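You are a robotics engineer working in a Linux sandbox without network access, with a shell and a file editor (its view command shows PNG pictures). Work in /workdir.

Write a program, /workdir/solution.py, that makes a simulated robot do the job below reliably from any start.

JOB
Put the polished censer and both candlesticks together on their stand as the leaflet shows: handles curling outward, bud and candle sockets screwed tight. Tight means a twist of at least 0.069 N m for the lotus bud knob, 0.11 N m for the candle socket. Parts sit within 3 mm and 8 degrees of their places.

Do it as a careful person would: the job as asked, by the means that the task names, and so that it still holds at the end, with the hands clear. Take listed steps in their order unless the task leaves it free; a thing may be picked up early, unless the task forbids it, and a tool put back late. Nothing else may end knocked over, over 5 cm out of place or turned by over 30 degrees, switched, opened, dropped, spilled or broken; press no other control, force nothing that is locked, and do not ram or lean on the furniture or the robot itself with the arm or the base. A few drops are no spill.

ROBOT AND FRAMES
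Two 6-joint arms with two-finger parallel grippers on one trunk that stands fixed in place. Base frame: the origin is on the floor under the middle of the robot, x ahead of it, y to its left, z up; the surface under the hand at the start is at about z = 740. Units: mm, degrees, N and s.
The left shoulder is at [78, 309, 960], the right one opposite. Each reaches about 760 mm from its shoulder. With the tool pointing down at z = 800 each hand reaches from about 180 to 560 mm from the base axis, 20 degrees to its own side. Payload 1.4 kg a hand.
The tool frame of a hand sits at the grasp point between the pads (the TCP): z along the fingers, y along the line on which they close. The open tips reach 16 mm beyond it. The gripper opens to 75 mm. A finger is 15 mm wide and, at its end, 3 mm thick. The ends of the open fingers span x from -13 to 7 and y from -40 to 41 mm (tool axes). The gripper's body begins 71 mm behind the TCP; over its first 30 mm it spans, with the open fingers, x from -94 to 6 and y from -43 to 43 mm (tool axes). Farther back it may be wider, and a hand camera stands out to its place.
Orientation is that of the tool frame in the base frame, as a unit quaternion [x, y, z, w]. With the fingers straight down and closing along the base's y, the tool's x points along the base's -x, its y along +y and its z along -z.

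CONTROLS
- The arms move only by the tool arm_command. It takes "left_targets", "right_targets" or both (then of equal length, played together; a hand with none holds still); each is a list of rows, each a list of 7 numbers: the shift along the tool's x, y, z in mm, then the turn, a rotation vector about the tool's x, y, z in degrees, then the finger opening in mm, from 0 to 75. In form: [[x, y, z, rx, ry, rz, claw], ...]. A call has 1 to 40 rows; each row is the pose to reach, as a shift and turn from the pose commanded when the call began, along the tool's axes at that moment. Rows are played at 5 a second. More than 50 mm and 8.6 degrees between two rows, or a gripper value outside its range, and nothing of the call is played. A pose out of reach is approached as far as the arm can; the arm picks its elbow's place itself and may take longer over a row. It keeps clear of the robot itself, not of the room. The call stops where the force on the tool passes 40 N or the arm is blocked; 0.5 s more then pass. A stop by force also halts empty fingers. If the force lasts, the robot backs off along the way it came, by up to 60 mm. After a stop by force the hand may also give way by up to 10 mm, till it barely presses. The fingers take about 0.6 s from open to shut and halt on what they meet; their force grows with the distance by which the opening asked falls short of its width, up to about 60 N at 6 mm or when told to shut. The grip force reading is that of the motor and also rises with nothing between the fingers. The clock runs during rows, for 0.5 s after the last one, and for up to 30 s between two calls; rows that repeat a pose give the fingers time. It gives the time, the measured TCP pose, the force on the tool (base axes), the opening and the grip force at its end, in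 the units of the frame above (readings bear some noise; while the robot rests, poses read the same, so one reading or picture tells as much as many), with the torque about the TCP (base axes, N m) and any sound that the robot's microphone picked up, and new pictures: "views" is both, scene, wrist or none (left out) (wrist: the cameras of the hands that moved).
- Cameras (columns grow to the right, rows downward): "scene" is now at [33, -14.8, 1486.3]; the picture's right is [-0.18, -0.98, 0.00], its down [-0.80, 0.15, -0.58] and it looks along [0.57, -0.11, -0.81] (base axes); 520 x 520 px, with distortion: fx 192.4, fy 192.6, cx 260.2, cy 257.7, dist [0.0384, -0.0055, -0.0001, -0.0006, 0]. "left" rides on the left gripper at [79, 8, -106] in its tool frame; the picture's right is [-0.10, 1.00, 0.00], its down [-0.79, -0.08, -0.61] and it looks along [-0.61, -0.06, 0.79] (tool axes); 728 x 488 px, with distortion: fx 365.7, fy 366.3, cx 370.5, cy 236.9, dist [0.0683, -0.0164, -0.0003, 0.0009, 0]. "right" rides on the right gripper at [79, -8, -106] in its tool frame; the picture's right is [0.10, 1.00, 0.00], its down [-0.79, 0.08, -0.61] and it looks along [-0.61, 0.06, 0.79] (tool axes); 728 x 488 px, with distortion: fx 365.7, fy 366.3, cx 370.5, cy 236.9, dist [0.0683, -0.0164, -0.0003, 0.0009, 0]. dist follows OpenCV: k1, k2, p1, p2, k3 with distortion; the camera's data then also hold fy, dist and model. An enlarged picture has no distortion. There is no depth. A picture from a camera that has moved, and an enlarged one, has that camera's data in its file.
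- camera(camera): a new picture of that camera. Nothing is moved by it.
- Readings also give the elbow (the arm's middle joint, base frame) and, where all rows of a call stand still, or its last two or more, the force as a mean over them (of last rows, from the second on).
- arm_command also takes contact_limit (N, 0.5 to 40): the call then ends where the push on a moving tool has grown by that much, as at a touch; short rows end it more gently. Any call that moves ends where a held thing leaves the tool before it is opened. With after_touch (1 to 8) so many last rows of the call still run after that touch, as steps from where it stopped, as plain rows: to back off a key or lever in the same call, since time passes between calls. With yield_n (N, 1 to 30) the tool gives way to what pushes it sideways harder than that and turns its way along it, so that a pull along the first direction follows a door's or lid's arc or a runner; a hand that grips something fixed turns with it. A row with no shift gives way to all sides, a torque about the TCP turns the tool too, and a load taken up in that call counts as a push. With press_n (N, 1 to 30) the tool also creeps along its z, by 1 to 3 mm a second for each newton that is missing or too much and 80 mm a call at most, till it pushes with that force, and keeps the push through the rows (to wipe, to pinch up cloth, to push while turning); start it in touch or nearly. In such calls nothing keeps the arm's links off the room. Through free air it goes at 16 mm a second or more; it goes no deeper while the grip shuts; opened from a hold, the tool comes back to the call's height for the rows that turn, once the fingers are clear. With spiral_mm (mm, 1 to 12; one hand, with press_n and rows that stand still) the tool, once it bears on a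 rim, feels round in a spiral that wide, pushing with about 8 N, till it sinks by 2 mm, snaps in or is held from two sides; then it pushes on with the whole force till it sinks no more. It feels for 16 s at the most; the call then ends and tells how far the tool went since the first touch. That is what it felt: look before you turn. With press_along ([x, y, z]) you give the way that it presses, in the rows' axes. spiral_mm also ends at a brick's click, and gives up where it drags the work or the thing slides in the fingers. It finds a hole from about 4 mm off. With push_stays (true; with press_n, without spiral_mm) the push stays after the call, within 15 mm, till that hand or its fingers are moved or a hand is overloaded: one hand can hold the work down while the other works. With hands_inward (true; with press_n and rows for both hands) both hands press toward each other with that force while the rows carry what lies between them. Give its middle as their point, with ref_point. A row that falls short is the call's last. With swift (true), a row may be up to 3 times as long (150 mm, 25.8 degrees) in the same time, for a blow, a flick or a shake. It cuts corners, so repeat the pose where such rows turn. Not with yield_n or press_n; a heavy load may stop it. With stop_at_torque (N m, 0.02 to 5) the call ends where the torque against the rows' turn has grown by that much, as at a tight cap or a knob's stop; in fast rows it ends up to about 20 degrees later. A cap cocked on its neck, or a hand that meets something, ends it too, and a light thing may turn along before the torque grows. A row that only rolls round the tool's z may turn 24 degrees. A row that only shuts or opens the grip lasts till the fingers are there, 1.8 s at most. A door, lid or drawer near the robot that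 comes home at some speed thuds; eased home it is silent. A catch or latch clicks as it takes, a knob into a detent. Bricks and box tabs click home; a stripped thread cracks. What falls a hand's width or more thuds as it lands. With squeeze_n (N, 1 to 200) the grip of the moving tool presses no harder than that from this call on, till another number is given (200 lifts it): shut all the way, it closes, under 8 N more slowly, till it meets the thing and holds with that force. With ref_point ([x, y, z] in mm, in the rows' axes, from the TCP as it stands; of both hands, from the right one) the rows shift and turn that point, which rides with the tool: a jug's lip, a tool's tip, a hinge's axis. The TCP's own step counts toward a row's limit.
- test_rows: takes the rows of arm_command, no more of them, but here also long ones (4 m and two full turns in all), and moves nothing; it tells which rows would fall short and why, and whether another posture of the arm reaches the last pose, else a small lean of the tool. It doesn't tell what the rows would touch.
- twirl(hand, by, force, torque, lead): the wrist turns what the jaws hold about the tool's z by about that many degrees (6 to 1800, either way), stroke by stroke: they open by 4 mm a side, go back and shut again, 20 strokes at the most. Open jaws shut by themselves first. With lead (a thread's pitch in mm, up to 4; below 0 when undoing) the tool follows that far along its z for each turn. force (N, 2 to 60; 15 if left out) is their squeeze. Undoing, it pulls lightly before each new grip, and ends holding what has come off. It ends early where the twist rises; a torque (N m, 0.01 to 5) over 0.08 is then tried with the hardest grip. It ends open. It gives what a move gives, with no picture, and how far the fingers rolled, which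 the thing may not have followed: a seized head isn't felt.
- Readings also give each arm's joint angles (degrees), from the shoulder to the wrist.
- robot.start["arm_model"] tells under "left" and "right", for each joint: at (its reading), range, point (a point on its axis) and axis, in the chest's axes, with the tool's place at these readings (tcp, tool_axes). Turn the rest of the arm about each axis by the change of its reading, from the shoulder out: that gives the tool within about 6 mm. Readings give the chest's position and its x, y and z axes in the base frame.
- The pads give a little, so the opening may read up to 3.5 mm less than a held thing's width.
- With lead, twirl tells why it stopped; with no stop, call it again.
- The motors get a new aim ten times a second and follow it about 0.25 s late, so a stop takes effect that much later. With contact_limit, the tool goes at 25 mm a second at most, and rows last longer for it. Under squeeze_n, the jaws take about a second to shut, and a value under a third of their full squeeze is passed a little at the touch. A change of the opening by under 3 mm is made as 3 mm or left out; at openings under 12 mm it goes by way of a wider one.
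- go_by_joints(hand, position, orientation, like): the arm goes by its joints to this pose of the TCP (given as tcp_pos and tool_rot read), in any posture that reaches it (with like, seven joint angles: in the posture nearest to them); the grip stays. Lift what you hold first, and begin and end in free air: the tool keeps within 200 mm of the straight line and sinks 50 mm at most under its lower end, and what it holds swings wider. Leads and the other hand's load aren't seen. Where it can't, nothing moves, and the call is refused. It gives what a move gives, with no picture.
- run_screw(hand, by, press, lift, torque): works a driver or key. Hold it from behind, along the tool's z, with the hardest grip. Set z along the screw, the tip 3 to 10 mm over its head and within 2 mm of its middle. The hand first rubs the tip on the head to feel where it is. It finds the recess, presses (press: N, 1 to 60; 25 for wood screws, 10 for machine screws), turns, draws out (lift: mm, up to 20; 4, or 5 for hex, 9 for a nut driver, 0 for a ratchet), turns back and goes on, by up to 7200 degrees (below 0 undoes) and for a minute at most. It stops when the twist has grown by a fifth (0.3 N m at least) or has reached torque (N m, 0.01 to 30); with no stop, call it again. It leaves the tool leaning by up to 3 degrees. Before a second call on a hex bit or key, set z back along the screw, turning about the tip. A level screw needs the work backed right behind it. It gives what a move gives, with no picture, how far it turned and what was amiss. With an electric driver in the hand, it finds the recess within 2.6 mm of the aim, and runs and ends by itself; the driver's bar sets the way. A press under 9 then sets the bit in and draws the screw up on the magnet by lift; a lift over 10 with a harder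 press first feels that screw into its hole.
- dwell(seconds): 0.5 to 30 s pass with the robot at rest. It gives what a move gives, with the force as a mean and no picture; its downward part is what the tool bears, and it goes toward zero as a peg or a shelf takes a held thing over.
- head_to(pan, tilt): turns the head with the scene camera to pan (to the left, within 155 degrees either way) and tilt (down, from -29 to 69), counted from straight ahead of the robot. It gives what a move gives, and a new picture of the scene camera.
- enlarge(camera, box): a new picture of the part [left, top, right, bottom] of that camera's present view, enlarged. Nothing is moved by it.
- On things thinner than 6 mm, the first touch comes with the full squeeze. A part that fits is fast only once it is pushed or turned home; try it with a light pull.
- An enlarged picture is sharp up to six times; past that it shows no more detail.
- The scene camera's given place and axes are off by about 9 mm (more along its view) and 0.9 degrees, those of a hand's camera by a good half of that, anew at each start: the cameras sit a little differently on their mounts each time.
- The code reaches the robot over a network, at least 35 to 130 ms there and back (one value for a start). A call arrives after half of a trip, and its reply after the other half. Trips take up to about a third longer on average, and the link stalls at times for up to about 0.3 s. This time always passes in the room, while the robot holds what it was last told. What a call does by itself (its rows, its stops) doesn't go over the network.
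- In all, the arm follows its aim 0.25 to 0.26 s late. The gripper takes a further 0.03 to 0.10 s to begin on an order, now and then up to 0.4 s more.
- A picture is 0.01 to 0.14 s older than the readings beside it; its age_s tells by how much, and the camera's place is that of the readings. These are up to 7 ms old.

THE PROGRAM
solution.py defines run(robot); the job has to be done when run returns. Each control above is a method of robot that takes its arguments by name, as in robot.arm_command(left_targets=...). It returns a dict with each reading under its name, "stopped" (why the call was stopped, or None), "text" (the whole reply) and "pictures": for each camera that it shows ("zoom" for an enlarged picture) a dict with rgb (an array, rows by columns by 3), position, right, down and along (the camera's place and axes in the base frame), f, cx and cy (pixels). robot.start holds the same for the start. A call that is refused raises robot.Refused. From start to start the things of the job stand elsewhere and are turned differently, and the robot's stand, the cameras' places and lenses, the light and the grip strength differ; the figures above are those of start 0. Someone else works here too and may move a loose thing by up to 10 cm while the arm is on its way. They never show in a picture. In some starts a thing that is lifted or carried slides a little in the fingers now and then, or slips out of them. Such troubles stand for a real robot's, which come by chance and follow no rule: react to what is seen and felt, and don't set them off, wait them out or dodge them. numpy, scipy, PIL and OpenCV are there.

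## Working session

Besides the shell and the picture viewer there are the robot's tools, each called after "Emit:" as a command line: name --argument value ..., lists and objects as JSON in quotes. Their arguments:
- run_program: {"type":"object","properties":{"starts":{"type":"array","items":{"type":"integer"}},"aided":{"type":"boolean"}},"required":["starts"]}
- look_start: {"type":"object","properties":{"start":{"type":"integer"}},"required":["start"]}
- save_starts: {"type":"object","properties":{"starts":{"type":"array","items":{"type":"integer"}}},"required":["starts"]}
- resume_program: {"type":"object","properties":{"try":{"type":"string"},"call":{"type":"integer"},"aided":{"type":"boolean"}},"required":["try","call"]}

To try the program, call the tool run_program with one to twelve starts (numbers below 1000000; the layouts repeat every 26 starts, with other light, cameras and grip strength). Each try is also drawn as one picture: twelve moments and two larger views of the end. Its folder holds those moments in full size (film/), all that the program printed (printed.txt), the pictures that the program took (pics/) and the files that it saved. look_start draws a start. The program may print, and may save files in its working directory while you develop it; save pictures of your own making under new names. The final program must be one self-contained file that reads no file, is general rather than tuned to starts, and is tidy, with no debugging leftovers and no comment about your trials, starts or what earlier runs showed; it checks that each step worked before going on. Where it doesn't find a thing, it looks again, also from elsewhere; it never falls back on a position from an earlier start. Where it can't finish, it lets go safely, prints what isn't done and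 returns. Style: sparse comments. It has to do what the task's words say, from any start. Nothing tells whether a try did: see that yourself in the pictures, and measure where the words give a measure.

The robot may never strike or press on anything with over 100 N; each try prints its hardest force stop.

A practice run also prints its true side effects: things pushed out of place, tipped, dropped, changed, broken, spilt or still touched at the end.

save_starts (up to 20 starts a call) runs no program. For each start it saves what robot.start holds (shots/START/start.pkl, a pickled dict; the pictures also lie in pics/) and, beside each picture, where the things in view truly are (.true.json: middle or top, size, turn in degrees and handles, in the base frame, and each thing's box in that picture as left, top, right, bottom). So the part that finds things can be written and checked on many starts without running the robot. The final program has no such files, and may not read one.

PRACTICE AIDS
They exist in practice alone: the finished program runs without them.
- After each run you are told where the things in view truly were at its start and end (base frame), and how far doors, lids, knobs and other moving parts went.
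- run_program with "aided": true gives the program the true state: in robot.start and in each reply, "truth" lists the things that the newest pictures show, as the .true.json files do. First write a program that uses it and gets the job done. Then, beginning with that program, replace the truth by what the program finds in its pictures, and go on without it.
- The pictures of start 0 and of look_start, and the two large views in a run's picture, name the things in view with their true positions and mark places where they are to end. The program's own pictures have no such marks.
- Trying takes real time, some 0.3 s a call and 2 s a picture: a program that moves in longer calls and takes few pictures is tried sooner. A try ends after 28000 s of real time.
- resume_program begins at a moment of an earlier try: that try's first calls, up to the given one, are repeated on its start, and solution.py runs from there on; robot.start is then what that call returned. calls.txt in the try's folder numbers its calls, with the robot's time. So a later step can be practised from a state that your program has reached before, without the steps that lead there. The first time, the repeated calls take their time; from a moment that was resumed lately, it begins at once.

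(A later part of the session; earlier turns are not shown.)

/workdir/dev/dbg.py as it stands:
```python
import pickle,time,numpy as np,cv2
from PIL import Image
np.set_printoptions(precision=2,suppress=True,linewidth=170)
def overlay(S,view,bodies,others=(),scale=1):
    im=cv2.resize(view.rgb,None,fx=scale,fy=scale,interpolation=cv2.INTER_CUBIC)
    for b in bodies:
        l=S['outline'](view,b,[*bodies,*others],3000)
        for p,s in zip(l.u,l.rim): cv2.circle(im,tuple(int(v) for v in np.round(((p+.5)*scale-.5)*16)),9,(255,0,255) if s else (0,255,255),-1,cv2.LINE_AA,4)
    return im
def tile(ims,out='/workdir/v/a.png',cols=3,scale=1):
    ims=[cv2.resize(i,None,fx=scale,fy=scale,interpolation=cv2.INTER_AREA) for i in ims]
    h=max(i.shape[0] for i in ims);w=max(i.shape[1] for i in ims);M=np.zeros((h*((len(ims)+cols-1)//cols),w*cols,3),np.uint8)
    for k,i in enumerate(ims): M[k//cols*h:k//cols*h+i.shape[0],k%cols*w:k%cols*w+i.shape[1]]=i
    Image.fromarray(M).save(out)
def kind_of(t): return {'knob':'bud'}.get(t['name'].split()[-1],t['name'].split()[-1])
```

```bash
cd /workdir; cat src/g_job.py src/h_run.py
```

```text
# ---------------------------------------------------------------- handling parts

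# The least turn that takes each thread home; its tight twist, and the most that the arm's friction adds to that, in N m.
THREAD, TIGHT, FREE_TWIST = dict(bud=2300, socket=1550), dict(bud=.069, socket=.11), .12
# Where to try next for a seat, along the direction that the hand's camera sees worst.
DITHER = (0, 0, 0, 1.4, -1.4, 2.8, -2.8)


def expect(bench, arm, thing, view):
    """Makes sure that the picture shows the thing where it should be, or else looks for it afresh."""
    if not (view.trusted and (present(thing) or thing.base and thing.base.home and present(thing, .3))):
        bench.forget(thing)
        bench.things += find(view, bench.things, arm.bodies())
        raise Trouble(f'the {thing.kind} is not where it was')


def grip(bench, thing, move):
    arm, kind = move.arm, thing.kind
    rise = headroom(kind, thing.T)

    def grasp(sought=None):
        expect(bench, arm, thing, bench.look(arm, sought))
        return thing.T @ move.tool

    gaps = np.minimum(opened(move.width) + (10, 5, 0), 75)
    room = bench.relief([thing]).under_fingers(thing.T @ move.tool, gaps)
    arm.opening = float(gaps[np.argmax(room > min(room[-1], 5) - .5)])
    bench.travel(arm, arm.solve(shift(z=rise) @ thing.T @ move.tool))
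    T = grasp(thing)
    if abs(apply(inv(T), apply(arm.tool, PAD) - (0, 0, rise))[1]) > (arm.opening - move.width) / 2 - 4:
        note('hover', between(shift(z=rise) @ T, arm.tool))
        bench.slide(arm, shift(z=rise) @ T)
        arm.line_up(shift(z=rise) @ T @ shift(*PAD), shift(*PAD), 1.5, 4)
    bench.slide(arm, shift(z=7) @ T)
    if (arm.tool - T)[2, 3] > 19:
        raise Trouble(f'the fingers do not pass the {kind}')
    T = grasp()
    arm.line_up(T @ shift(*PAD), shift(*PAD), 1, 2)
    arm.lower(T, np.eye(4))
    T = grasp()
    arm.fingers(0)
    note('picked', kind, between(T, arm.tool), arm.gap, move.width)
    if not -5 < arm.gap - move.width < 4.5:
        bench.forget(thing)
        raise Trouble(f'the {kind} is not between the fingers')
    off = between(shift(*PAD), inv(arm.tool) @ T @ shift(*PAD))
    arm.grip = arm.gripped = slipped(off[0], off[2], off[4]) @ inv(move.tool)


def lift(bench, arm, thing):
    arm.held, thing.base = thing, None
    thing.lifts += 1
    bench.withdraw(arm, 30)
    check_held(bench, arm, bench.look(arm))
    arm.gripped = arm.grip


def check_held(bench, arm, view):
    if arm.gap < 2 or not bench.look_at_held(arm, view):
        raise Trouble(f'the {arm.held.kind} has left the fingers')


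def release(bench, arm, rise):
    arm.held = None
    arm.rest(2)
    arm.fingers(opened(arm.gap))
    bench.withdraw(arm, rise)


def best_turn(bench, arm, T, rise, turning=False):
    """The symmetric copy of the held part's goal pose that suits the arm best."""
    thing = arm.held
    poses = T @ symmetries(thing.kind)
    costs = tool_costs(arm, poses @ inv(arm.grip), arm.gap, bench.relief(), rise, True)
    costs = for_turning(costs) if turning else costs
    if np.isinf(costs.min()):
        raise Trouble(f'the {thing.kind} cannot be put there as it is held')
    return poses[costs.argmin()]


def insert(bench, arm, seat):
    """Brings the held part over its seat, lines it up and lowers it till it sits."""
    thing, base, depth = arm.held, seat.base, seat.depth
    place = inv(base.T) @ best_turn(bench, arm, seat.pose, depth + 25, thing.kind in SCREWED)
    entry = 5.5 if depth > 11 else 4

    def goal(height):
        return shift(z=height) @ base.T @ place

    def measure():
        if watched and bench.look_across(arm, seat):
            return
        view = bench.look(arm)
        if not (view.trusted and any(present(t, .45) for t in bench.things if t.chain()[-1] is base.chain()[-1])):
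            raise Trouble(f'the {base.kind} is not where it was')
        check_held(bench, arm, view)

    def height():
        return (arm.tool @ arm.grip - goal(0))[2, 3]

    def line_up(aside):
        for _ in range(5):
            measure()
            note('over', between(goal(depth), arm.tool @ arm.grip), 'left', between(shift(*aside) @ goal(depth), arm.true(arm.solve_by([1], shift(*aside) @ goal(depth), arm.grip)) @ arm.grip)[:3])
            before, azimuth = arm.tool @ arm.grip, arm.q[0]
            arm.line_up(shift(*aside) @ goal(depth), arm.grip, .35, 5 if thing.kind in ROUND else .4)
            if norm(between(before, arm.tool @ arm.grip)[:3]) < (1 if watched else 1.5) and abs(arm.q[0] - azimuth) < .06:
                break

    bench.travel(arm, arm.solve(goal(depth + 25) @ inv(arm.grip)))
    for attempt, dither in enumerate(DITHER):
        watched = False
        measure()
        # A hand's camera sees a handle between its fingers only edge-on, and judges any part's distance poorly.
        if attempt or thing.kind == 'handle':
            watched = bench.watch(arm, seat)
        aside = dither * unit(np.cross(arm.tool[:3, 1], (0, 0, 1)))
        bench.slide(arm, shift(*aside) @ goal(depth + 6) @ inv(arm.grip), 5)
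        line_up(aside)
        # The bowl tips if one of its ears is pressed.
        arm.lower(goal(depth - entry), arm.grip, 1 if thing.kind == 'handle' else 2)
        note('entry', between(goal(depth), arm.tool @ arm.grip))
        measure()
        note('entry', between(goal(depth), arm.tool @ arm.grip))
        if height() < depth - entry + 2:
            if thing.kind in SCREWED:
                break
            bench.slide(arm, shift(*aside) @ goal(-2) @ inv(arm.grip), 4)
            arm.lower(goal(-3), arm.grip, 1)
            note('seated', between(goal(0), arm.tool @ arm.grip))
            if height() < 2:
                break
            if thing.kind == 'handle' and height() < 7:
                # A peg that jams aslant rights itself when it is let go.
                arm.fingers(arm.gap + 6)
                arm.fingers(0)
                arm.lower(goal(0), arm.grip, 0)
                break
        bench.slide(arm, goal(depth + 22) @ inv(arm.grip))
        arm.sync()
    else:
        raise Trouble(f'the {thing.kind} does not go in')
    thing.sit(base, place)


def screw(bench, arm, thing):
    """Turns the gripped part home in strokes, pressing down so that its base takes up the twist."""
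    arm.held, width = None, arm.gap
    angles = np.arange(-77, 78, 7)
    tools = thing.T @ shift(z=1) @ rz(angles) @ inv(arm.grip)
    blocked = np.isinf(tool_costs(arm, tools, width, bench.relief([thing]), 6, True))
    first, last = angles[blocked & (angles < -1)].max(initial=-99), angles[blocked & (angles > 1)].min(initial=99)
    angles, tools = (x[(angles > first) & (angles < last)] for x in (angles, tools))
    if np.ptp(angles) < 30:
        raise Trouble(f'there is no room to turn the {thing.kind}')
    back = arm.solve(tools)
    push = min(20, 68 / norm(between(fk(arm.hand, arm.q), fk(arm.hand, arm.q + arm.pushing(arm.q)))[:3]))
    arm.follow(arm.solve(shift(z=3) @ tools[angles < 1][::-1]), 3)
    limit = max(thing.turned, THREAD[thing.kind]) + 900
    while thing.turned < limit:
        arm.fingers(width + SPARE + 2, 2)
        arm.follow(np.r_[back[:-1:2], back[[-1, -1]]], swift=True)
        arm.fingers(0, 3)
        if abs(arm.gap - width) > 3:
            bench.forget(thing)
            raise Trouble(f'the {thing.kind} has come off its thread')
        note('regrip', between(tools[-1], arm.tool).round(1))
        stroke = np.r_[back[[-1]], back[::-1], back[:1]]
        arm.follow(stroke, np.minimum(np.arange(1, len(stroke) + 1) / 3, 1) * push)
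        thing.twists.append(arm.reply[f'{arm.hand}_torque'][2])
        thing.turned += np.ptp(angles)
        note('twist', len(thing.twists), round(thing.turned), push, thing.twists[-1], arm.reply[arm.hand + '_force'][2], between(tools[0], arm.tool)[:3].round(1))
        arm.follow(np.array([arm.q] * 3), np.array([2, 1, 0]) * push / 3)
        gained = (np.array(thing.twists[-2:]) - min(np.median(thing.twists[:8]), FREE_TWIST)) / TIGHT[thing.kind]
        if thing.turned > THREAD[thing.kind] and gained.min() > 1.2 and gained.mean() > 1.6:
            return
    raise Trouble(f'the {thing.kind} does not come tight')


def set_down(bench, arm, places, onward=0):
    """Sets the held part down at the best of these places."""
    thing = arm.held
    for _ in range(3):
        tools, costs = landings(arm, thing.kind, arm.grip, arm.gap, places, bench.relief(), True)
        costs += np.reshape(onward, (-1, 1, 1))
        if np.isinf(costs.min(initial=np.inf)):
            raise Trouble(f'the {thing.kind} cannot be set down as it is held')
        i, j, k = np.unravel_index(costs.argmin(), costs.shape)
        T, planned = tools[i, j, k], arm.grip
        bench.travel(arm, arm.solve(shift(z=25) @ T))
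        bench.look_at_held(arm, bench.look(arm))
        if arm.gap < 2:
            raise Trouble(f'the {thing.kind} has left the fingers')
        if norm(between(planned, arm.grip)) < 4:
            break
    bench.slide(arm, shift(z=5) @ T, 6)
    arm.lower(shift(z=-1.5) @ T, np.eye(4))
    note('set down', between(T, arm.tool), _, k, costs.min(), places[i][:3, 3])
    centre = apply(arm.tool @ arm.grip, thing.shape.mid * [1, 1, .5])
    thing.T = shift(*(centre - apply(places[i], thing.shape.mid * [1, 1, .5]))[:2]) @ places[i]
    release(bench, arm, headroom(thing.kind, thing.T))


def put_away(bench, arm):
    """Puts the held part where it stands safely."""
    kind, relief = arm.held.kind, bench.relief()
    if kind == 'handle':
        seats = [s for s in handle_stations(bench.things) if occupant(bench.things, s) is None]
        costs = [tool_costs(arm, s.pose[None] @ inv(arm.grip), arm.gap, relief, 37, True)[0] for s in seats]
        if min(costs, default=np.inf) < np.inf:
            with suppress(Trouble):
                insert(bench, arm, seats[np.argmin(costs)])
                return release(bench, arm, 50)
    barred = near(np.array([t.T for t in bench.all('stand') if t is not arm.held]).reshape(-1, 4, 4))
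    for lying in (True, False) if kind == 'handle' else (False, True)[:1 + (kind in LAID)]:
        with suppress(Trouble):
            places = free_places(bench, kind, relief, barred, lying)
            return set_down(bench, arm, places, norm(places[:, :2, 3] - arm.tool[:2, 3], axis=1) / 100)


def shove(bench, thing, arm, start, end):
    note('shove', thing.kind, arm.hand, start[:3, 3], end[:3, 3], lean_of(start))
    arm.opening = 0
    bench.travel(arm, arm.solve(shift(z=40) @ start))
    bench.look(arm)
    bench.slide(arm, shift(z=7) @ start)
    arm.lower(start, np.eye(4), 0)
    bench.slide(arm, end, 4)
    bench.slide(arm, nudge(end, between(end, start) * .2))
    bench.withdraw(arm, 40)
    arm.fingers(40)
    bench.forget(thing)
    bench.survey()


def carry_out(bench, thing, move, seat):
    arm, kind = move.arm, thing.kind
    note('bring', kind, arm.hand, move.cost, thing.centre, move.places is not None)
    on_thread = kind in SCREWED and thing.base
    grip(bench, thing, move)
    if not on_thread:
        lift(bench, arm, thing)
        if isinstance(move.places, np.ndarray):
            set_down(bench, arm, move.places, move.onward)
            if kind == 'stand':
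                bench.survey()
            return
        insert(bench, arm, move.places or seat)
    if kind in SCREWED:
        screw(bench, arm, thing)
        thing.home = True
    release(bench, arm, headroom(kind, thing.T))
    if not (bench.look(arm).trusted and present(thing, .4)):
        bench.survey()
    note('DONE', kind, thing.score, thing.contrast, truth_of(kind))
# ---------------------------------------------------------------- the job

HARD = 6


def unfinished(bench):
    """The kinds of part that are not yet in place, in the leaflet's order."""
    return [kind for kind in STEPS if sum(t.home for t in bench.all(kind)) < NEEDED[kind]]


def let_go(bench, arm):
    """Leaves the hand open, empty and raised."""
    thing = arm.held
    if thing:
        arm.rest(4)
        if arm.gap > 2:
            with suppress(Trouble):
                bench.withdraw(arm, 30)
                bench.look_at_held(arm, bench.look(arm))
                put_away(bench, arm)
        if arm.held:
            thing.T = arm.tool @ arm.grip
            bench.forget(thing)
    if arm.opening == 0:
        release(bench, arm, 40)


def choose(bench, kind):
    """The next move toward having the parts of this kind in place."""
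    for absent in bench.missing('stand', 'block', *STEPS):
        if absent in ('stand', kind) or not bench.setbacks and kind == 'plinth':
            bench.hunt(absent)
    if kind == 'plinth' and bench.all('stand')[0].lifts < 4 and rehearse(bench) > HARD:
        with suppress(Trouble):
            return stand_move(bench)
    with suppress(Trouble):
        later = [t for t in hemmed_in(bench) if t.kind != kind or NEEDED[kind] > 1]
        return clear_away(bench, later, near(bench.all('stand')[0].T))
    return with_room(bench, kind)


def awkward(bench, kind):
    """The loose parts of this kind that have eluded the fingers, or offer them no grasp."""
    return [t for t in loose_parts(bench) if t.kind == kind and (
        norm((t.centre - bench.lost_at)[:2]) < 25 or site_costs(bench, kind, t.T, bench.relief([t])).min() > 15)]


def recover(bench):
    """Empties the hands and looks afresh."""
    for arm in bench.arms:
        arm.sync()
    for arm in bench.arms:
        let_go(bench, arm)
    bench.survey()


def assemble(bench):
    moves, record, stuck = 0, 0, False
    while unfinished(bench) and bench.setbacks < 12 and moves < 25:
        moves += 1
        try:
            kind = unfinished(bench)[0]
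            if stuck and awkward(bench, kind):
                shove(bench, *best_shove(bench, awkward(bench, kind)))
            stuck = False
            carry_out(bench, *choose(bench, kind))
            if not unfinished(bench):
                bench.survey()
        except Trouble as why:
            print(why)
            note('TROUBLE', why, truth_of((unfinished(bench) or ['bud'])[0]))
            bench.setbacks += 1
            stuck = bench.setbacks % 3 == 0
            for _ in range(3):
                with suppress(Trouble):
                    recover(bench)
                    break
        if sum(t.home for t in bench.things) > record:
            moves, record, bench.setbacks = 0, sum(t.home for t in bench.things), 0
        note(bench)


def run(robot):
    bench = Bench(robot)
    try:
        for arm in bench.arms:
            arm.sync()
        bench.survey()
        for arm in bench.arms:
            bench.calibrate(arm)
        assemble(bench)
    except (Trouble, robot.Refused) as why:
        print(why)
        with suppress(Trouble, robot.Refused):
            recover(bench)
    print('Not in place: ' + ', '.join(unfinished(bench)) if unfinished(bench) else 'The set is assembled.')
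```

```bash
cd /workdir; cat dev/t_fall.py; echo ------; cat dev/t_fall2.py; echo ------; cat dev/x7.py; echo -----; cat dev/x5.py; echo ----; cat dev/chaos.json; cat dev/st.py; cat build.py; ls runs | tail -30
```

```text
from st import *
def step(B,kind):
    t,m,s=choose(B,kind)
    if isinstance(m.places,np.ndarray):
        c=landings(m.arm,t.kind,inv(m.tool),m.width,m.places,B.relief([t]),True)[1].min((1,2))+m.onward
        t.T,t.base=m.places[c.argmin()],None;t.lifts+=1
        return f'{t.kind[:4]}>table(t{tilt(t.T):.0f},w{m.width},c{m.cost:.0f})'
    seat=m.places or s;t.sit(seat.base,seat.T);t.lifts+=1
    if t.kind in SCREWED: t.home=True
    return f'{t.kind[:4]}>{seat.base.kind}(w{m.width},l{lean_of(t.T@m.tool):.0f},c{m.cost:.0f})'
def solve(B,h):
    msg=[]
    for i in range(9):
        if h.home: return True,msg
        try: msg.append(step(B,h.kind))
        except Trouble as e:
            B.setbacks+=1;msg.append('x')
            if B.setbacks%3==0:
                try: t,arm,a,b=best_shove(B,[h]);d=(b-a)[:3,3]*45/56;h.T=shift(*d)@h.T;h.T=resting(h.kind,h.T,floor_at(h.centre,B.all('block')+B.all('stand')));msg.append('shove')
                except Trouble: msg.append('noshove');return False,msg
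    return h.home,msg
if __name__=='__main__':
    B=pickle.load(open('/tmp/b28.pkl','rb'));B.setbacks=0
    print(solve(B,[t for t in B.all('handle') if not t.home][0]))
    rng=np.random.default_rng(int(sys.argv[1]))
    for run in sys.argv[2:]:
        for i in range(8):
            B=load(f'/workdir/runs/{run}/state_6.pkl');B.setbacks=0
            h=[t for t in B.all('handle') if not t.home][0];blk=B.all('block')[0]
            while True:
                k=i%4;c=h.centre[:2]+rng.normal(0,35,2);T=shift(*c)@rz(rng.uniform(0,360))@FALLEN['handle'][k]@shift(*-h.shape.mid)
                T=resting('handle',T,floor_at(apply(T,h.shape.mid),[blk]));rel=B.relief([h])
                if rel.above(apply(T,h.shape.rough),rel.bare)>-1.5: break
            h.T,h.base=T,None;t0=time.time()
            print(run,k,h.centre.round(),round(float(yaw(T))),*solve(B,h),round(time.time()-t0),flush=True)
------
from st import *
G,w=grasps('handle');li=lean_of(G[:,0]@np.eye(4))
def why(arm,T,width,rel):
    q=arm.solve(np.array([T,shift(z=25)@T]))
    if not steep(T,True): return 'steep'
    if margin(q).min()<2: return 'reach' if np.isnan(q).any() else 'joint%d'%np.minimum(q-LO,HI-q).min(0).argmin()
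    if q[:,2].min()-KINK<10: return 'bend'
    if min(rel.under_fingers(T,g,True) for g in(width,opened(width)))<0: return 'fing'
    if rel.under_hand(T)<4: return 'hand%.0f'%rel.under_hand(T)
    if not clear_of_robot(arm,q,1).all(): return 'robot'
    return 'OK'
for run in sys.argv[1:]:
    B=load(f'/workdir/runs/{run}/state_6.pkl');B.setbacks=2
    h=[t for t in B.all('handle') if not t.home][0];B.things.remove(h);rel=B.relief();print(run,[(t.kind[:4],*t.centre[:2].round().astype(int).tolist()) for t in B.things if not t.base])
    for s in handle_stations(B.things):
        if occupant(B.things,s): continue
        out=[]
        for g in np.flatnonzero(w>6):
            T=s.pose@G[g,0];l=round(float(lean_of(T)))
            if abs(l)<66 and np.cross(T[:3,1],(0,0,1))@np.ones(3)*0==0:
                r=[why(a,T,14,rel) for a in B.arms]
                if not all(x.startswith(('reach','joint')) for x in r): out.append(f'{l}:{r[0]}/{r[1]}')
        if round(float(wrap(yaw(s.T))))in(0,90): print('  ',s.base.kind,s.pose[:2,3].round(),round(float(yaw(s.pose))),' '.join(out))
------
import json,glob
PLAN=json.load(open('/workdir/dev/chaos.json'))
_chaos={}
_play3=Arm.play
def _play4(self,aims,*a,**k):
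    t=self.held
    if t and t.kind in _chaos and sys._getframe(2).f_code.co_name=='swing':
        aims=np.array(aims);n=max(1,int(len(aims)*_chaos.pop(t.kind)))
        _play3(self,aims[:n]);self.opening=min(self.gap+6,75)
        _play3(self,aims[n:n+3]);self.opening=0
        _play3(self,[self.aim]*4)
        _R.enlarge(camera='scene',box=[60,60,460,460])
        note('CHAOS',t.kind,self.tool[:3,3],self.gap,truth_of(t.kind))
        raise Trouble('chaos')
    return _play3(self,aims,*a,**k)
Arm.play=_play4
def run(robot):
    robot=record(robot)
    def tcp(s): return np.r_[s['left_tcp_pos'],s['right_tcp_pos']]
    st=[t for t in robot.truth if _kind(t)=='stand'][0]['centre']
    def stand_of(s):
        for f in glob.glob(f'/workdir/shots/{s}/pics/*scene*.true.json'):
            d=json.load(open(f));d=d if isinstance(d,list) else d.get('things',d)
            return [t for t in d if _kind(t)=='stand'][0]['centre']
    s=min(range(16),key=lambda s:norm(np.subtract(stand_of(s),st)))
    if norm(np.subtract(stand_of(s),st))<3: _chaos.update(PLAN.get(str(s),{}))
    note('layout',s,_chaos)
    _run(robot)
-----
def run(robot):
    robot=record(robot)
    import glob
    best=None
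    for f in glob.glob('/workdir/runs/*/state_*.pkl'):
        if f<'/workdir/runs/036': continue
        d=pickle.load(open(f,'rb'));a=Arm(robot,'left');b=Arm(robot,'right');e=norm(d['arms'][0]['q']-a.q)+norm(d['arms'][1]['q']-b.q)
        if best is None or e<best[0]: best=e,f
    B=load_state(robot,best[1]);note(best)
    assemble(B)
----
{"1": {"stem": 0.1, "socket": 0.4}, "4": {"handle": 0.3, "socket": 0.1}, "6": {"foot": 0.1, "stem": 0.1, "dish": 0.1}, "8": {"handle": 0.4, "foot":0.4}}
import sys;sys.path.insert(0,'/workdir/dev')
from sol import *
import sol,pickle,time
np.set_printoptions(precision=2,suppress=True,linewidth=200)
sol.note=lambda *a,**k:None
def load(path):
    d=pickle.load(open(path,'rb'));b=Bench.__new__(Bench);vars(b).update(d['bench']);b.robot=None
    b.things=[Thing(k,T) for k,T,_,_ in d['things']]
    for t,(_,_,i,x) in zip(b.things,d['things']): t.base=None if i is None else b.things[i];vars(t).update(x)
    for t in b.things:
        if t.base and not hasattr(t,'place'): t.place=inv(t.base.T)@t.T
    b.arms=[]
    for x in d['arms']:
        a=Arm.__new__(Arm);vars(a).update(x);a.held=None if a.held is None else b.things[a.held];b.arms.append(a)
    return b
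import glob,sys,re
def source(): return '\n\n'.join(open(f).read() for f in sorted(glob.glob('/workdir/src/*.py')))
if __name__=='__main__':
    s=source();open('/workdir/dev/sol.py','w').write(s)
    if sys.argv[1:]==['final']: open('/workdir/solution.py','w').write(re.sub(r'(?m)^ *note\(.*\n','',s))
    elif sys.argv[1:]: open('/workdir/solution.py','w').write(s+'\n\n'+open('/workdir/dev/hooks.py').read()+'\n\n'+open(f'/workdir/dev/{sys.argv[1]}.py').read())
043_start11
043_start12
043_start14
044_start0
045_start0
045_start11
046_start0
046_start11
047_start11
047_start13
047_start2
047_start5
048_start16
048_start17
048_start18
048_start19
049_start20
049_start21
049_start22
049_start23
049_start24
049_start25
050_start22
051_start22
052_start22
053_start7
054_start26
054_start27
054_start28
054_start29
```

```bash
cd /workdir; cat dev/hooks.py; cat dev/lg.sh; cat dev/ed.py; cat dev/t_find.py
```

```text
# ---- dev hooks
import sys,pickle,time,os
sys.path.insert(0,'/workdir/dev')
from PIL import Image
np.set_printoptions(precision=2,suppress=True,linewidth=200)
class _Rec:
    def __init__(s,robot): s._r=robot;s.start=robot.start;s.Refused=robot.Refused;s.n=0;s.last=robot.start;s.truth=robot.start.get('truth');s.t=0
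    def __getattr__(s,name):
        def f(**k):
            r=getattr(s._r,name)(**k);s.n+=1;s.last=r;s.t=r.get('time',s.t)
            if r.get('truth'): s.truth=r['truth']
            for l in r['text'].split('\n'):
                if any(w in l.lower() for w in('sound','heard','click','thud','crack','short','slid')): note('TEXT',l[:200])
            return r
        return f
_R=None;_log=open('log.txt','w',buffering=1)
_homes=[1]
def note(*a,across=None):
    if across: _overlay(across[0],across[1],[b for b in across[2].bodies() if b is not across[2].held],f'a{_R.n:04d}.jpg');pickle.dump(dict(rgb=across[0].rgb,f=across[0].f,c=across[0].c,T=across[0].T,bodies=[(getattr(b,'kind','handle'),b.T) for b in across[1]],tool=across[2].tool,gap=across[2].gap),open(f'across{_R.n:04d}.pkl','wb'))
    if isinstance(a[0],Bench):
        n=sum(t.home for t in a[0].things)
        if n!=_homes[0] or not os.path.exists('state_1.pkl'): _homes[0]=n;save_state(a[0],n)
        return
    print(f'[{_R.n} {_R.t:.0f}s c{time.process_time():.0f}]',*[f'{x:.2f}' if isinstance(x,float) else x for x in a],file=_log)
def _kind(t): return {'knob':'bud'}.get(t['name'].split()[-1],t['name'].split()[-1])
def truth_of(kind): return [(t['centre'],t['yaw'],t['tilt']) for t in _R.truth or () if _kind(t)==kind]
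def _overlay(view,bodies,others,name):
    im=view.rgb.copy()
    for b in bodies:
        l=outline(view,b,[*bodies,*others],1500)
        for p in l.u[::2]: cv2.circle(im,tuple(int(v) for v in np.round(p*16)),7,(255,0,255),-1,cv2.LINE_AA,4)
    Image.fromarray(im).save(name,quality=90)
_look=Bench.look
def _look2(self,arm,focus=None):
    T0=arm.tool;v=_look(self,arm,focus);seen=[t for t in self.things if t.seen>0 and t is not arm.held and t.kind!='leaflet']
    note('look',arm.hand,v.trusted,'d',between(T0,arm.tool).round(1),' '.join(f'{t.kind[:4]}{t.score:.2f}/{t.contrast:.1f}' for t in seen if t.seen>150))
    _overlay(v,seen,arm.bodies(),f'o{_R.n:04d}.jpg')
    return v
Bench.look=_look2
_held=Bench.look_at_held
def _offset(t):
    c=[x for x in _R.truth or () if _kind(x)==t.kind]
    if not c: return None,None
    x=min(c,key=lambda x:norm(t.centre-x['centre']));return t.centre-x['centre'],x['tilt']
def _held2(self,arm,v):
    g=arm.gripped;t=arm.held
    keep=(dict(rgb=v.rgb,f=v.f,c=v.c,T=v.T,things=[(t.kind,t.T) for t in self.things if t is not arm.held],kind=t.kind,tool=arm.tool,q=arm.q,gap=arm.gap,grip=arm.gripped,hand=arm.hand,truth=_R.truth))
    ok=_held(self,arm,v)
    if g is not arm.gripped or not ok: pickle.dump(keep,open(f'held{_R.n:04d}.pkl','wb'))
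    d,tl=_offset(t);ref=[o for o in (_offset(x)[0] for x in self.things if x is not t and x.seen>100 and x.kind!='leaflet' and x.score>.45) if o is not None]
    err=((d-np.median(ref,0))@arm.tool[:3,:3]).round(1) if d is not None and ref else None
    note('held',t.kind,'SLID' if g is not arm.gripped else '',f'gap {arm.gap} err(tool axes)',err,'tilt',round(float(tilt(t.T))),tl)
    _overlay(v,[x for x in self.things if (x.seen>0 or x is t) and x.kind!='leaflet'],arm.bodies()[:3],f'o{_R.n:04d}.jpg')
    return ok
Bench.look_at_held=_held2
def record(robot):
    global _R
    _R=_Rec(robot);return _R
def save_state(bench,name):
    ts=bench.things
    d=dict(n=_R.n,things=[(t.kind,t.T,ts.index(t.base) if t.base else None,{k:v for k,v in vars(t).items() if k in('home','turned','twists','lifts','place')}) for t in ts],
           arms=[{k:(ts.index(v) if isinstance(v,Thing) else v) for k,v in vars(a).items() if k not in('robot','reply')} for a in bench.arms],
           bench={k:v for k,v in vars(bench).items() if k not in('robot','things','arms')})
    pickle.dump(d,open(f'state_{name}.pkl','wb'));note('STATE',name)
def load_state(robot,path):
    d=pickle.load(open(path,'rb'));_R.n=d['n'];b=Bench.__new__(Bench);vars(b).update(d['bench']);b.robot=robot
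    b.things=[Thing(k,T) for k,T,_,_ in d['things']]
    for t,(_,_,i,x) in zip(b.things,d['things']): t.base=None if i is None else b.things[i];vars(t).update(x)
    b.arms=[]
    for x in d['arms']:
        a=Arm.__new__(Arm);vars(a).update(x);a.robot=robot;a.held=None if a.held is None else b.things[a.held];b.arms.append(a)
    return b
_play=Arm.play;_pl=open('plays.pkl','wb')
def _play2(self,aims,*a,**k):
    q0,a0=self.q,self.aim
    try: _play(self,aims,*a,**k)
    finally:
        pickle.dump(dict(n=_R.n,hand=self.hand,q0=q0,a0=a0,aims=np.array(aims),q=self.q,held=self.held and self.held.kind,grip=self.grip,by=[sys._getframe(i).f_code.co_name for i in(1,2,3)],tag=getattr(self,'tag',None),force=self.reply[self.hand+'_force'],torque=self.reply[self.hand+'_torque'],gap=self.gap),_pl);_pl.flush()
Arm.play=_play2

_survey=Bench.survey
def _survey2(self,*a,**k):
    before=list(self.things);v=_survey(self,*a,**k);_overlay(v,self.things,[],f's{_R.n:04d}.jpg')
    note('survey gone',[(t.kind,round(t.score,2),round(t.contrast,2)) for t in before if t not in self.things],'new',[t.kind[:4] for t in self.things if t not in before],'missing',list((NEEDED-Counter(t.kind for t in self.things)).elements()))
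    return v
Bench.survey=_survey2

_run=run
def run(robot): _run(record(robot))
#!/bin/bash
# usage: lg.sh run from to pattern
awk -v a=$2 -v b=$3 '{n=substr($1,2)+0} n>=a&&n<=b' /workdir/runs/$1/log.txt | grep -E "$4" | sed 's/s c[0-9]*\]/]/; s/err(tool axes)//; s/np.float64//g; s/\.0,/,/g; s/  */ /g' | cut -c1-${5:-150}
def sub(p,old,new):
    p='/workdir/'+p;s=open(p).read();assert s.count(old)==1,(p,old,s.count(old));open(p,'w').write(s.replace(old,new))
def cut(p,a,b,new):
    p='/workdir/'+p;s=open(p).read();i=s.index(a);j=s.index(b,i) if b else len(s);open(p,'w').write(s[:i]+new+s[j:])
A,S,V,D,W,P,J,H=['src/'+f+'.py' for f in 'a_base b_shapes c_vision d_arm e_world f_plan g_job h_run'.split()];K='dev/hooks.py'
import time;t=time.time()
from sol import *
from dbg import *
print('import',time.time()-t)
M=pickle.load(open('mosaics.pkl','rb'));ims=[]
for s,(m,truth) in M.items():
    t=time.time();v=View(m);T=find(v,[]);t=time.time()-t
    print(s,f'{t:.1f}s missing',dict(NEEDED-Counter(b.kind for b in T)),' '.join(f'{b.kind[:4]}{b.rating:.2f}'+''.join(f'({k[:3]}{r:.2f})' for k,r in getattr(b,'alt',{}).items() if k!=b.kind and r>b.rating-.25) for b in T))
    for b in T: b.cov=level_cov(15,5);b.base=None
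    fit(v,[b for b in T if b.kind!='leaflet'],camera=spread([6,6,9,.9,.9,.9]),reach=(8,4,3,3))
    A,B=[],[];msg=''
    for tr in truth:
        c=[b for b in T if b.kind==kind_of(tr)]
        if not c: continue
        b=min(c,key=lambda b:norm(b.centre-tr['centre']));A.append(b.centre[:2]);B.append(tr['centre'][:2])
        if b.kind not in ROUND or tr['tilt']>45: msg+=f" {b.kind[:4]} {wrap(yaw(b.T)-tr['yaw'],360 if b.kind in('handle','bud','socket') else 180):.0f}"
    A,B=np.array(A),np.array(B);a=(A-A.mean(0))@[1,1j];b=(B-B.mean(0))@[1,1j];k=(a.conj()@b)/(a.conj()@a)
    print('   off',(A-B).mean(0),'rot %.2f scale %.4f'%(np.degrees(np.angle(k)),abs(k)),'res',abs(a*k/abs(k)-b).round(1),msg)
    ims.append(overlay(globals(),v,T))
```

```bash
cd /workdir; python build.py; cd dev; OPENBLAS_NUM_THREADS=1 timeout 500 python t_find.py 2>&1 | cut -c1-260 | grep -v "^   off" | head -20
```

```text
import 0.9579775333404541
0 3.2s missing {} leaf1.20 stan1.12 bloc1.09 hand1.14 hand1.13 dish1.23 bowl1.18 foot1.03 stem1.11 lid1.20 sock1.15 plin1.20 sock1.13 dish1.29 foot1.08 stem1.16 bud1.08
3 3.1s missing {} leaf1.23 stan1.29 bloc1.17 hand1.13 hand1.11 bowl1.21 dish1.26 foot1.08 foot1.04 sock1.17 dish1.29 sock1.24 bud1.20 stem1.18 lid1.27 plin1.28 stem1.18
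5 2.9s missing {} leaf1.24 stan1.16 bloc1.16 hand1.11 hand1.09 stem1.18 bowl1.19 sock1.22 stem1.13 sock1.23 plin1.27 bud1.20 dish1.32 dish1.24 foot1.10 lid1.22 foot1.01
7 3.2s missing {} leaf0.83 bloc1.10 stan1.27 hand1.15 hand1.12 sock1.18 stem1.14 dish1.29 dish1.27 foot1.05 lid1.20 bud1.14 plin1.21 bowl1.20 stem1.14 sock1.17 foot1.05
9 3.2s missing {} leaf1.03 bloc1.10 stan1.21 hand1.12 hand1.06 stem1.07 plin1.17 dish1.19 bud1.15 foot1.02 stem1.13 lid1.14 dish1.30 bowl1.17 foot1.02 sock1.08 sock1.20
10 3.1s missing {} leaf0.97 bloc1.04 stan1.29 hand1.10 hand1.09 lid1.22 dish1.27 foot1.02 foot1.11 stem1.13 bowl1.21 stem1.17 bud1.10 plin1.27 dish1.27 sock1.11 sock1.15
12 3.1s missing {} leaf1.34 stan1.22 bloc1.03 hand1.11 hand1.07 foot1.02 plin1.18 stem1.12 bowl1.17 bud1.20 sock1.07 foot1.01 dish1.23 dish1.27 sock1.08 lid1.19 stem1.15
14 2.9s missing {} leaf1.23 bloc1.18 stan1.31 hand1.13 hand1.10 sock1.24 dish1.31 foot1.05 dish1.31 stem1.19 foot1.11 bud1.23 sock1.17 bowl1.22 stem1.19 plin1.26 lid1.26
```

```bash
cd /workdir; grep -h -E "left the fingers|TROUBLE" runs/04[89]_*/log.txt runs/054_*/log.txt runs/052_*/log.txt runs/047_*/log.txt runs/043_*/log.txt | cut -c1-120; for r in runs/04[89]_* runs/054_*; do echo $r $(tail -1 $r/log.txt | cut -c1-30) $(cat $r/printed.txt | tr '\n' '|' | cut -c1-200); done
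```

```text
[219 346s c55] TROUBLE the left arm stopped in row 5 (left hand): the held thing left the tool; the commanded pose is no
[442 741s c71] TROUBLE no handle is within reach []
[457 760s c73] TROUBLE no handle is within reach []
[181 255s c35] TROUBLE the bud is not where it was []
[205 284s c41] TROUBLE the bud has left the fingers []
[372 640s c48] TROUBLE the bud does not come tight []
[437 778s c58] TROUBLE the bud does not come tight []
[386 632s c58] TROUBLE the handle is not between the fingers []
[46 66s c12] TROUBLE the plinth is not where it was []
[61 108s c15] TROUBLE the plinth is not where it was []
[75 124s c18] TROUBLE no plinth is within reach []
[86 131s c22] TROUBLE no plinth is within reach []
[102 167s c36] TROUBLE the left arm fell short []
[116 181s c38] TROUBLE nothing can be pushed into the open []
[132 214s c52] TROUBLE the left arm fell short []
[151 256s c65] TROUBLE the left arm fell short []
[165 270s c67] TROUBLE nothing can be pushed into the open []
[181 297s c75] TROUBLE the left arm fell short []
[200 332s c82] TROUBLE the left arm fell short []
[214 346s c84] TROUBLE nothing can be pushed into the open []
[230 372s c92] TROUBLE the left arm fell short []
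[247 425s c127] TROUBLE the bud is not where it was []
[230 347s c61] TROUBLE the bud is not where it was []
[512 850s c89] TROUBLE the left arm stopped in row 6 (left hand): the held thing left the tool; the commanded pose is no
[737 1176s c117] TROUBLE the socket is not where it was []
[110 157s c39] TROUBLE the plinth is not between the fingers []
[543 915s c104] TROUBLE the left arm stopped in row 8 (left hand): the held thing left the tool; the commanded pose is n
[618 980s c64] TROUBLE the socket is not where it was []
[758 1261s c76] TROUBLE the socket does not come tight []
[126 189s c39] TROUBLE the stand is not where it was []
[431 709s c63] TROUBLE the left arm stopped in row 5 (left hand): the held thing left the tool; the commanded pose is no
[448 722s c65] TROUBLE no handle is within reach []
[464 734s c67] TROUBLE no handle is within reach []
[480 747s c69] TROUBLE nothing can be pushed into the open []
[496 758s c72] TROUBLE no handle is within reach []
[512 771s c74] TROUBLE no handle is within reach []
[528 783s c76] TROUBLE nothing can be pushed into the open []
[544 795s c78] TROUBLE no handle is within reach []
[560 807s c80] TROUBLE no handle is within reach []
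[576 819s c82] TROUBLE nothing can be pushed into the open []
[592 831s c84] TROUBLE no handle is within reach []
[608 843s c86] TROUBLE no handle is within reach []
[249 369s c53] TROUBLE the bud is not where it was []
[298 424s c47] TROUBLE the bud is not where it was [([401.0, 61.0, 750.0], 2.0, 90)]
[822 1295s c109] TROUBLE the socket is not where it was [([439.0, 321.0, 751.0], -89.0, 90), ([417.0, -105.0, 751.0], 16
[988 1614s c135] TROUBLE the socket is not where it was [([331.0, 202.0, 751.0], -23.0, 88), ([321.0, -221.0, 872.0], -6
[582 1023s c124] TROUBLE the foot is not where it was [([448.0, 55.0, 812.0], -7.0, 0), ([365.0, -276.0, 794.0], 139.0, 
[600 1050s c126] TROUBLE the foot is not where it was [([448.0, 55.0, 812.0], -7.0, 0), ([365.0, -276.0, 794.0], 139.0, 
[72 150s c52] TROUBLE the bud is not where it was [([634.0, 31.0, 751.0], 29.0, 0)]
[154 288s c86] TROUBLE the stand is not where it was [([421.0, 67.0, 800.0], 72.0, 0)]
[260 436s c100] TROUBLE the lid is not where it was [([484.0, 272.0, 758.0], -146.0, 0)]
[473 811s c117] TROUBLE the handle has left the fingers [([590.0, 455.0, 779.0], 5.0, 0), ([402.0, 20.0, 877.0], -107.0,
[575 946s c129] TROUBLE the handle has left the fingers [([402.0, 20.0, 879.0], -107.0, 2), ([514.0, 393.0, 743.0], 130.
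[721 1156s c146] TROUBLE the handle has left the fingers [([403.0, 19.0, 878.0], -107.0, 0), ([514.0, 393.0, 743.0], 130
[878 1370s c166] TROUBLE the handle has left the fingers [([403.0, 18.0, 872.0], -107.0, 2), ([514.0, 393.0, 743.0], 130
[1021 1580s c181] TROUBLE the handle has left the fingers [([402.0, 20.0, 878.0], -107.0, 0), ([514.0, 393.0, 743.0], 13
[1175 1803s c196] TROUBLE the handle has left the fingers [([402.0, 18.0, 878.0], -107.0, 1), ([514.0, 393.0, 743.0], 13
[1311 2010s c208] TROUBLE the handle has left the fingers [([404.0, 20.0, 877.0], -109.0, 0), ([514.0, 393.0, 743.0], 13
[1436 2199s c217] TROUBLE the handle has left the fingers [([401.0, 19.0, 877.0], -109.0, 1), ([514.0, 393.0, 743.0], 13
[1537 2343s c227] TROUBLE no handle is within reach [([403.0, 19.0, 843.0], -110.0, 0), ([514.0, 393.0, 743.0], 130.0, 9
[1548 2349s c229] TROUBLE no handle is within reach [([403.0, 19.0, 843.0], -110.0, 0), ([514.0, 393.0, 743.0], 130.0, 9
[1578 2386s c233] TROUBLE no handle is within reach [([403.0, 19.0, 843.0], -110.0, 0), ([490.0, 309.0, 743.0], 0.0, 90)
[1663 2500s c242] TROUBLE the left arm stopped in row 3 (left hand): the held thing left the tool; the commanded pose is
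[1713 2579s c249] TROUBLE the handle has left the fingers [([405.0, 19.0, 843.0], -107.0, 0), ([496.0, 389.0, 770.0], -1
[1854 2783s c261] TROUBLE no handle is within reach [([406.0, 19.0, 843.0], -106.0, 0), ([442.0, 109.0, 843.0], -15.0, 0
[1869 2800s c263] TROUBLE no handle is within reach [([406.0, 19.0, 843.0], -106.0, 0), ([442.0, 109.0, 843.0], -15.0, 0
[1880 2805s c265] TROUBLE no handle is within reach [([406.0, 19.0, 843.0], -106.0, 0), ([442.0, 109.0, 843.0], -15.0, 0
[1891 2811s c267] TROUBLE no handle is within reach [([406.0, 19.0, 843.0], -106.0, 0), ([442.0, 109.0, 843.0], -15.0, 0
[1902 2816s c269] TROUBLE no handle is within reach [([406.0, 19.0, 843.0], -106.0, 0), ([442.0, 109.0, 843.0], -15.0, 0
[1913 2822s c271] TROUBLE no handle is within reach [([406.0, 19.0, 843.0], -106.0, 0), ([442.0, 109.0, 843.0], -15.0, 0
[1924 2828s c273] TROUBLE no handle is within reach [([406.0, 19.0, 843.0], -106.0, 0), ([442.0, 109.0, 843.0], -15.0, 0
[517 927s c133] TROUBLE the handle has left the fingers [([610.0, 313.0, 791.0], -11.0, 54), ([350.0, 117.0, 843.0], -96
[659 1032s c143] TROUBLE the handle does not go in [([367.0, 96.0, 874.0], -97.0, 1), ([616.0, 196.0, 779.0], -2.0, 0)]
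[790 1217s c157] TROUBLE the handle cannot be put there as it is held [([369.0, 96.0, 843.0], -95.0, 0), ([613.0, 197.0,
[512 725s c80] TROUBLE the handle does not go in [([521.0, 379.0, 779.0], -35.0, 0), ([424.0, -56.0, 873.0], -90.0, 3)]
[784 1031s c124] TROUBLE the handle does not go in [([423.0, -56.0, 874.0], -94.0, 2), ([489.0, 333.0, 779.0], -36.0, 0)
[883 1175s c139] TROUBLE the handle is not where it was [([422.0, -58.0, 843.0], -92.0, 0), ([499.0, 326.0, 783.0], -34.
[914 1208s c141] TROUBLE the handle is not between the fingers [([422.0, -58.0, 843.0], -92.0, 0), ([494.0, 335.0, 779.0
[950 1246s c143] TROUBLE the handle is not between the fingers [([422.0, -58.0, 843.0], -92.0, 0), ([500.0, 338.0, 779.0
[971 1267s c146] TROUBLE the handle is not where it was [([422.0, -58.0, 843.0], -92.0, 0), ([508.0, 335.0, 781.0], -28.
[998 1295s c148] TROUBLE the handle is not between the fingers [([422.0, -58.0, 843.0], -92.0, 0), ([505.0, 341.0, 779.0
[1032 1331s c150] TROUBLE the handle is not between the fingers [([422.0, -58.0, 843.0], -92.0, 0), ([523.0, 349.0, 779.
[1102 1412s c157] TROUBLE the left arm did not get to its goal [([422.0, -58.0, 843.0], -92.0, 0), ([545.0, 345.0, 924.0
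[1227 1575s c168] TROUBLE the left arm did not get to its goal [([422.0, -58.0, 843.0], -92.0, 0), ([562.0, 351.0, 920.0
[1342 1726s c180] TROUBLE the left arm did not get to its goal [([422.0, -58.0, 843.0], -92.0, 0), ([542.0, 347.0, 907.0
[1464 1881s c190] TROUBLE the left arm did not get to its goal [([422.0, -58.0, 843.0], -92.0, 0), ([577.0, 359.0, 885.0
[1581 2038s c200] TROUBLE the left arm did not get to its goal [([422.0, -58.0, 843.0], -92.0, 0), ([539.0, 353.0, 926.0
[1686 2183s c210] TROUBLE the right arm did not get to its goal [([422.0, -58.0, 843.0], -92.0, 0), ([505.0, 341.0, 779.
[131 205s c51] TROUBLE the plinth is not between the fingers [([652.0, -147.0, 751.0], -55.0, 0)]
[247 358s c61] TROUBLE the lid is not where it was [([342.0, -189.0, 758.0], 172.0, 0)]
[660 965s c110] TROUBLE the handle does not go in [([386.0, 189.0, 875.0], 82.0, 3), ([373.0, 83.0, 843.0], -97.0, 0)]
[885 1222s c145] TROUBLE the handle does not go in [([385.0, 195.0, 878.0], 84.0, 3), ([373.0, 83.0, 843.0], -97.0, 0)]
[169 221s c28] TROUBLE the bud is not where it was [([426.0, -342.0, 750.0], -39.0, 90)]
[211 274s c35] TROUBLE the right arm stopped in row 5 (right hand): the held thing left the tool; the commanded pose is 
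[582 786s c80] TROUBLE the handle does not go in [([476.0, 372.0, 779.0], 3.0, 0), ([432.0, -51.0, 873.0], -97.0, 2)]
[721 945s c96] TROUBLE the bowl is not where it was [([430.0, -52.0, 855.0], -91.0, 2), ([401.0, 336.0, 747.0], 18.0, 69
[1355 1873s c174] TROUBLE the socket is not where it was [([434.0, -115.0, 872.0], 180.0, 0), ([662.0, -368.0, 751.0], 5
runs/048_start16 [1084 1826s c158] STATE 15 the left arm stopped in row 5 (left hand): the held thing left the tool; the commanded pose is now the measured one|no handle is within reach|no handle is within reach|The set is assembled.|
runs/048_start17 [1015 1763s c120] STATE 15 the bud is not where it was|the bud has left the fingers|the bud does not come tight|the bud does not come tight|The set is assembled.|
runs/048_start18 [846 1411s c84] STATE 15 The set is assembled.|
runs/048_start19 [954 1545s c112] STATE 15 the handle is not between the fingers|The set is assembled.|
runs/049_start20 [1045 1704s c128] STATE 15 The set is assembled.|
runs/049_start21 [950 1656s c127] STATE 15 the plinth is not where it was|The set is assembled.|
runs/049_start22 [260 436s c128] survey gone [] the plinth is not where it was|no plinth is within reach|no plinth is within reach|the left arm fell short|nothing can be pushed into the open|the left arm fell short|the left arm fell short|nothing c
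runs/049_start23 [866 1462s c97] STATE 15 The set is assembled.|
runs/049_start24 [1034 1729s c153] STATE 15 the bud is not where it was|the left arm stopped in row 6 (left hand): the held thing left the tool; the commanded pose is now the measured one|the socket is not where it was|The set is assembled.|
runs/049_start25 [909 1465s c113] STATE 15 the plinth is not between the fingers|The set is assembled.|
runs/054_start26 [1003 1700s c146] STATE 15 the left arm stopped in row 8 (left hand): the held thing left the tool; the commanded pose is now the measured one|The set is assembled.|
runs/054_start27 [938 1588s c94] STATE 15 the socket is not where it was|the socket does not come tight|The set is assembled.|
runs/054_start28 [624 855s c87] survey gone [] the stand is not where it was|the left arm stopped in row 5 (left hand): the held thing left the tool; the commanded pose is now the measured one|no handle is within reach|no handle is within reach|no
runs/054_start29 [976 1639s c114] STATE 15 the bud is not where it was|The set is assembled.|
```

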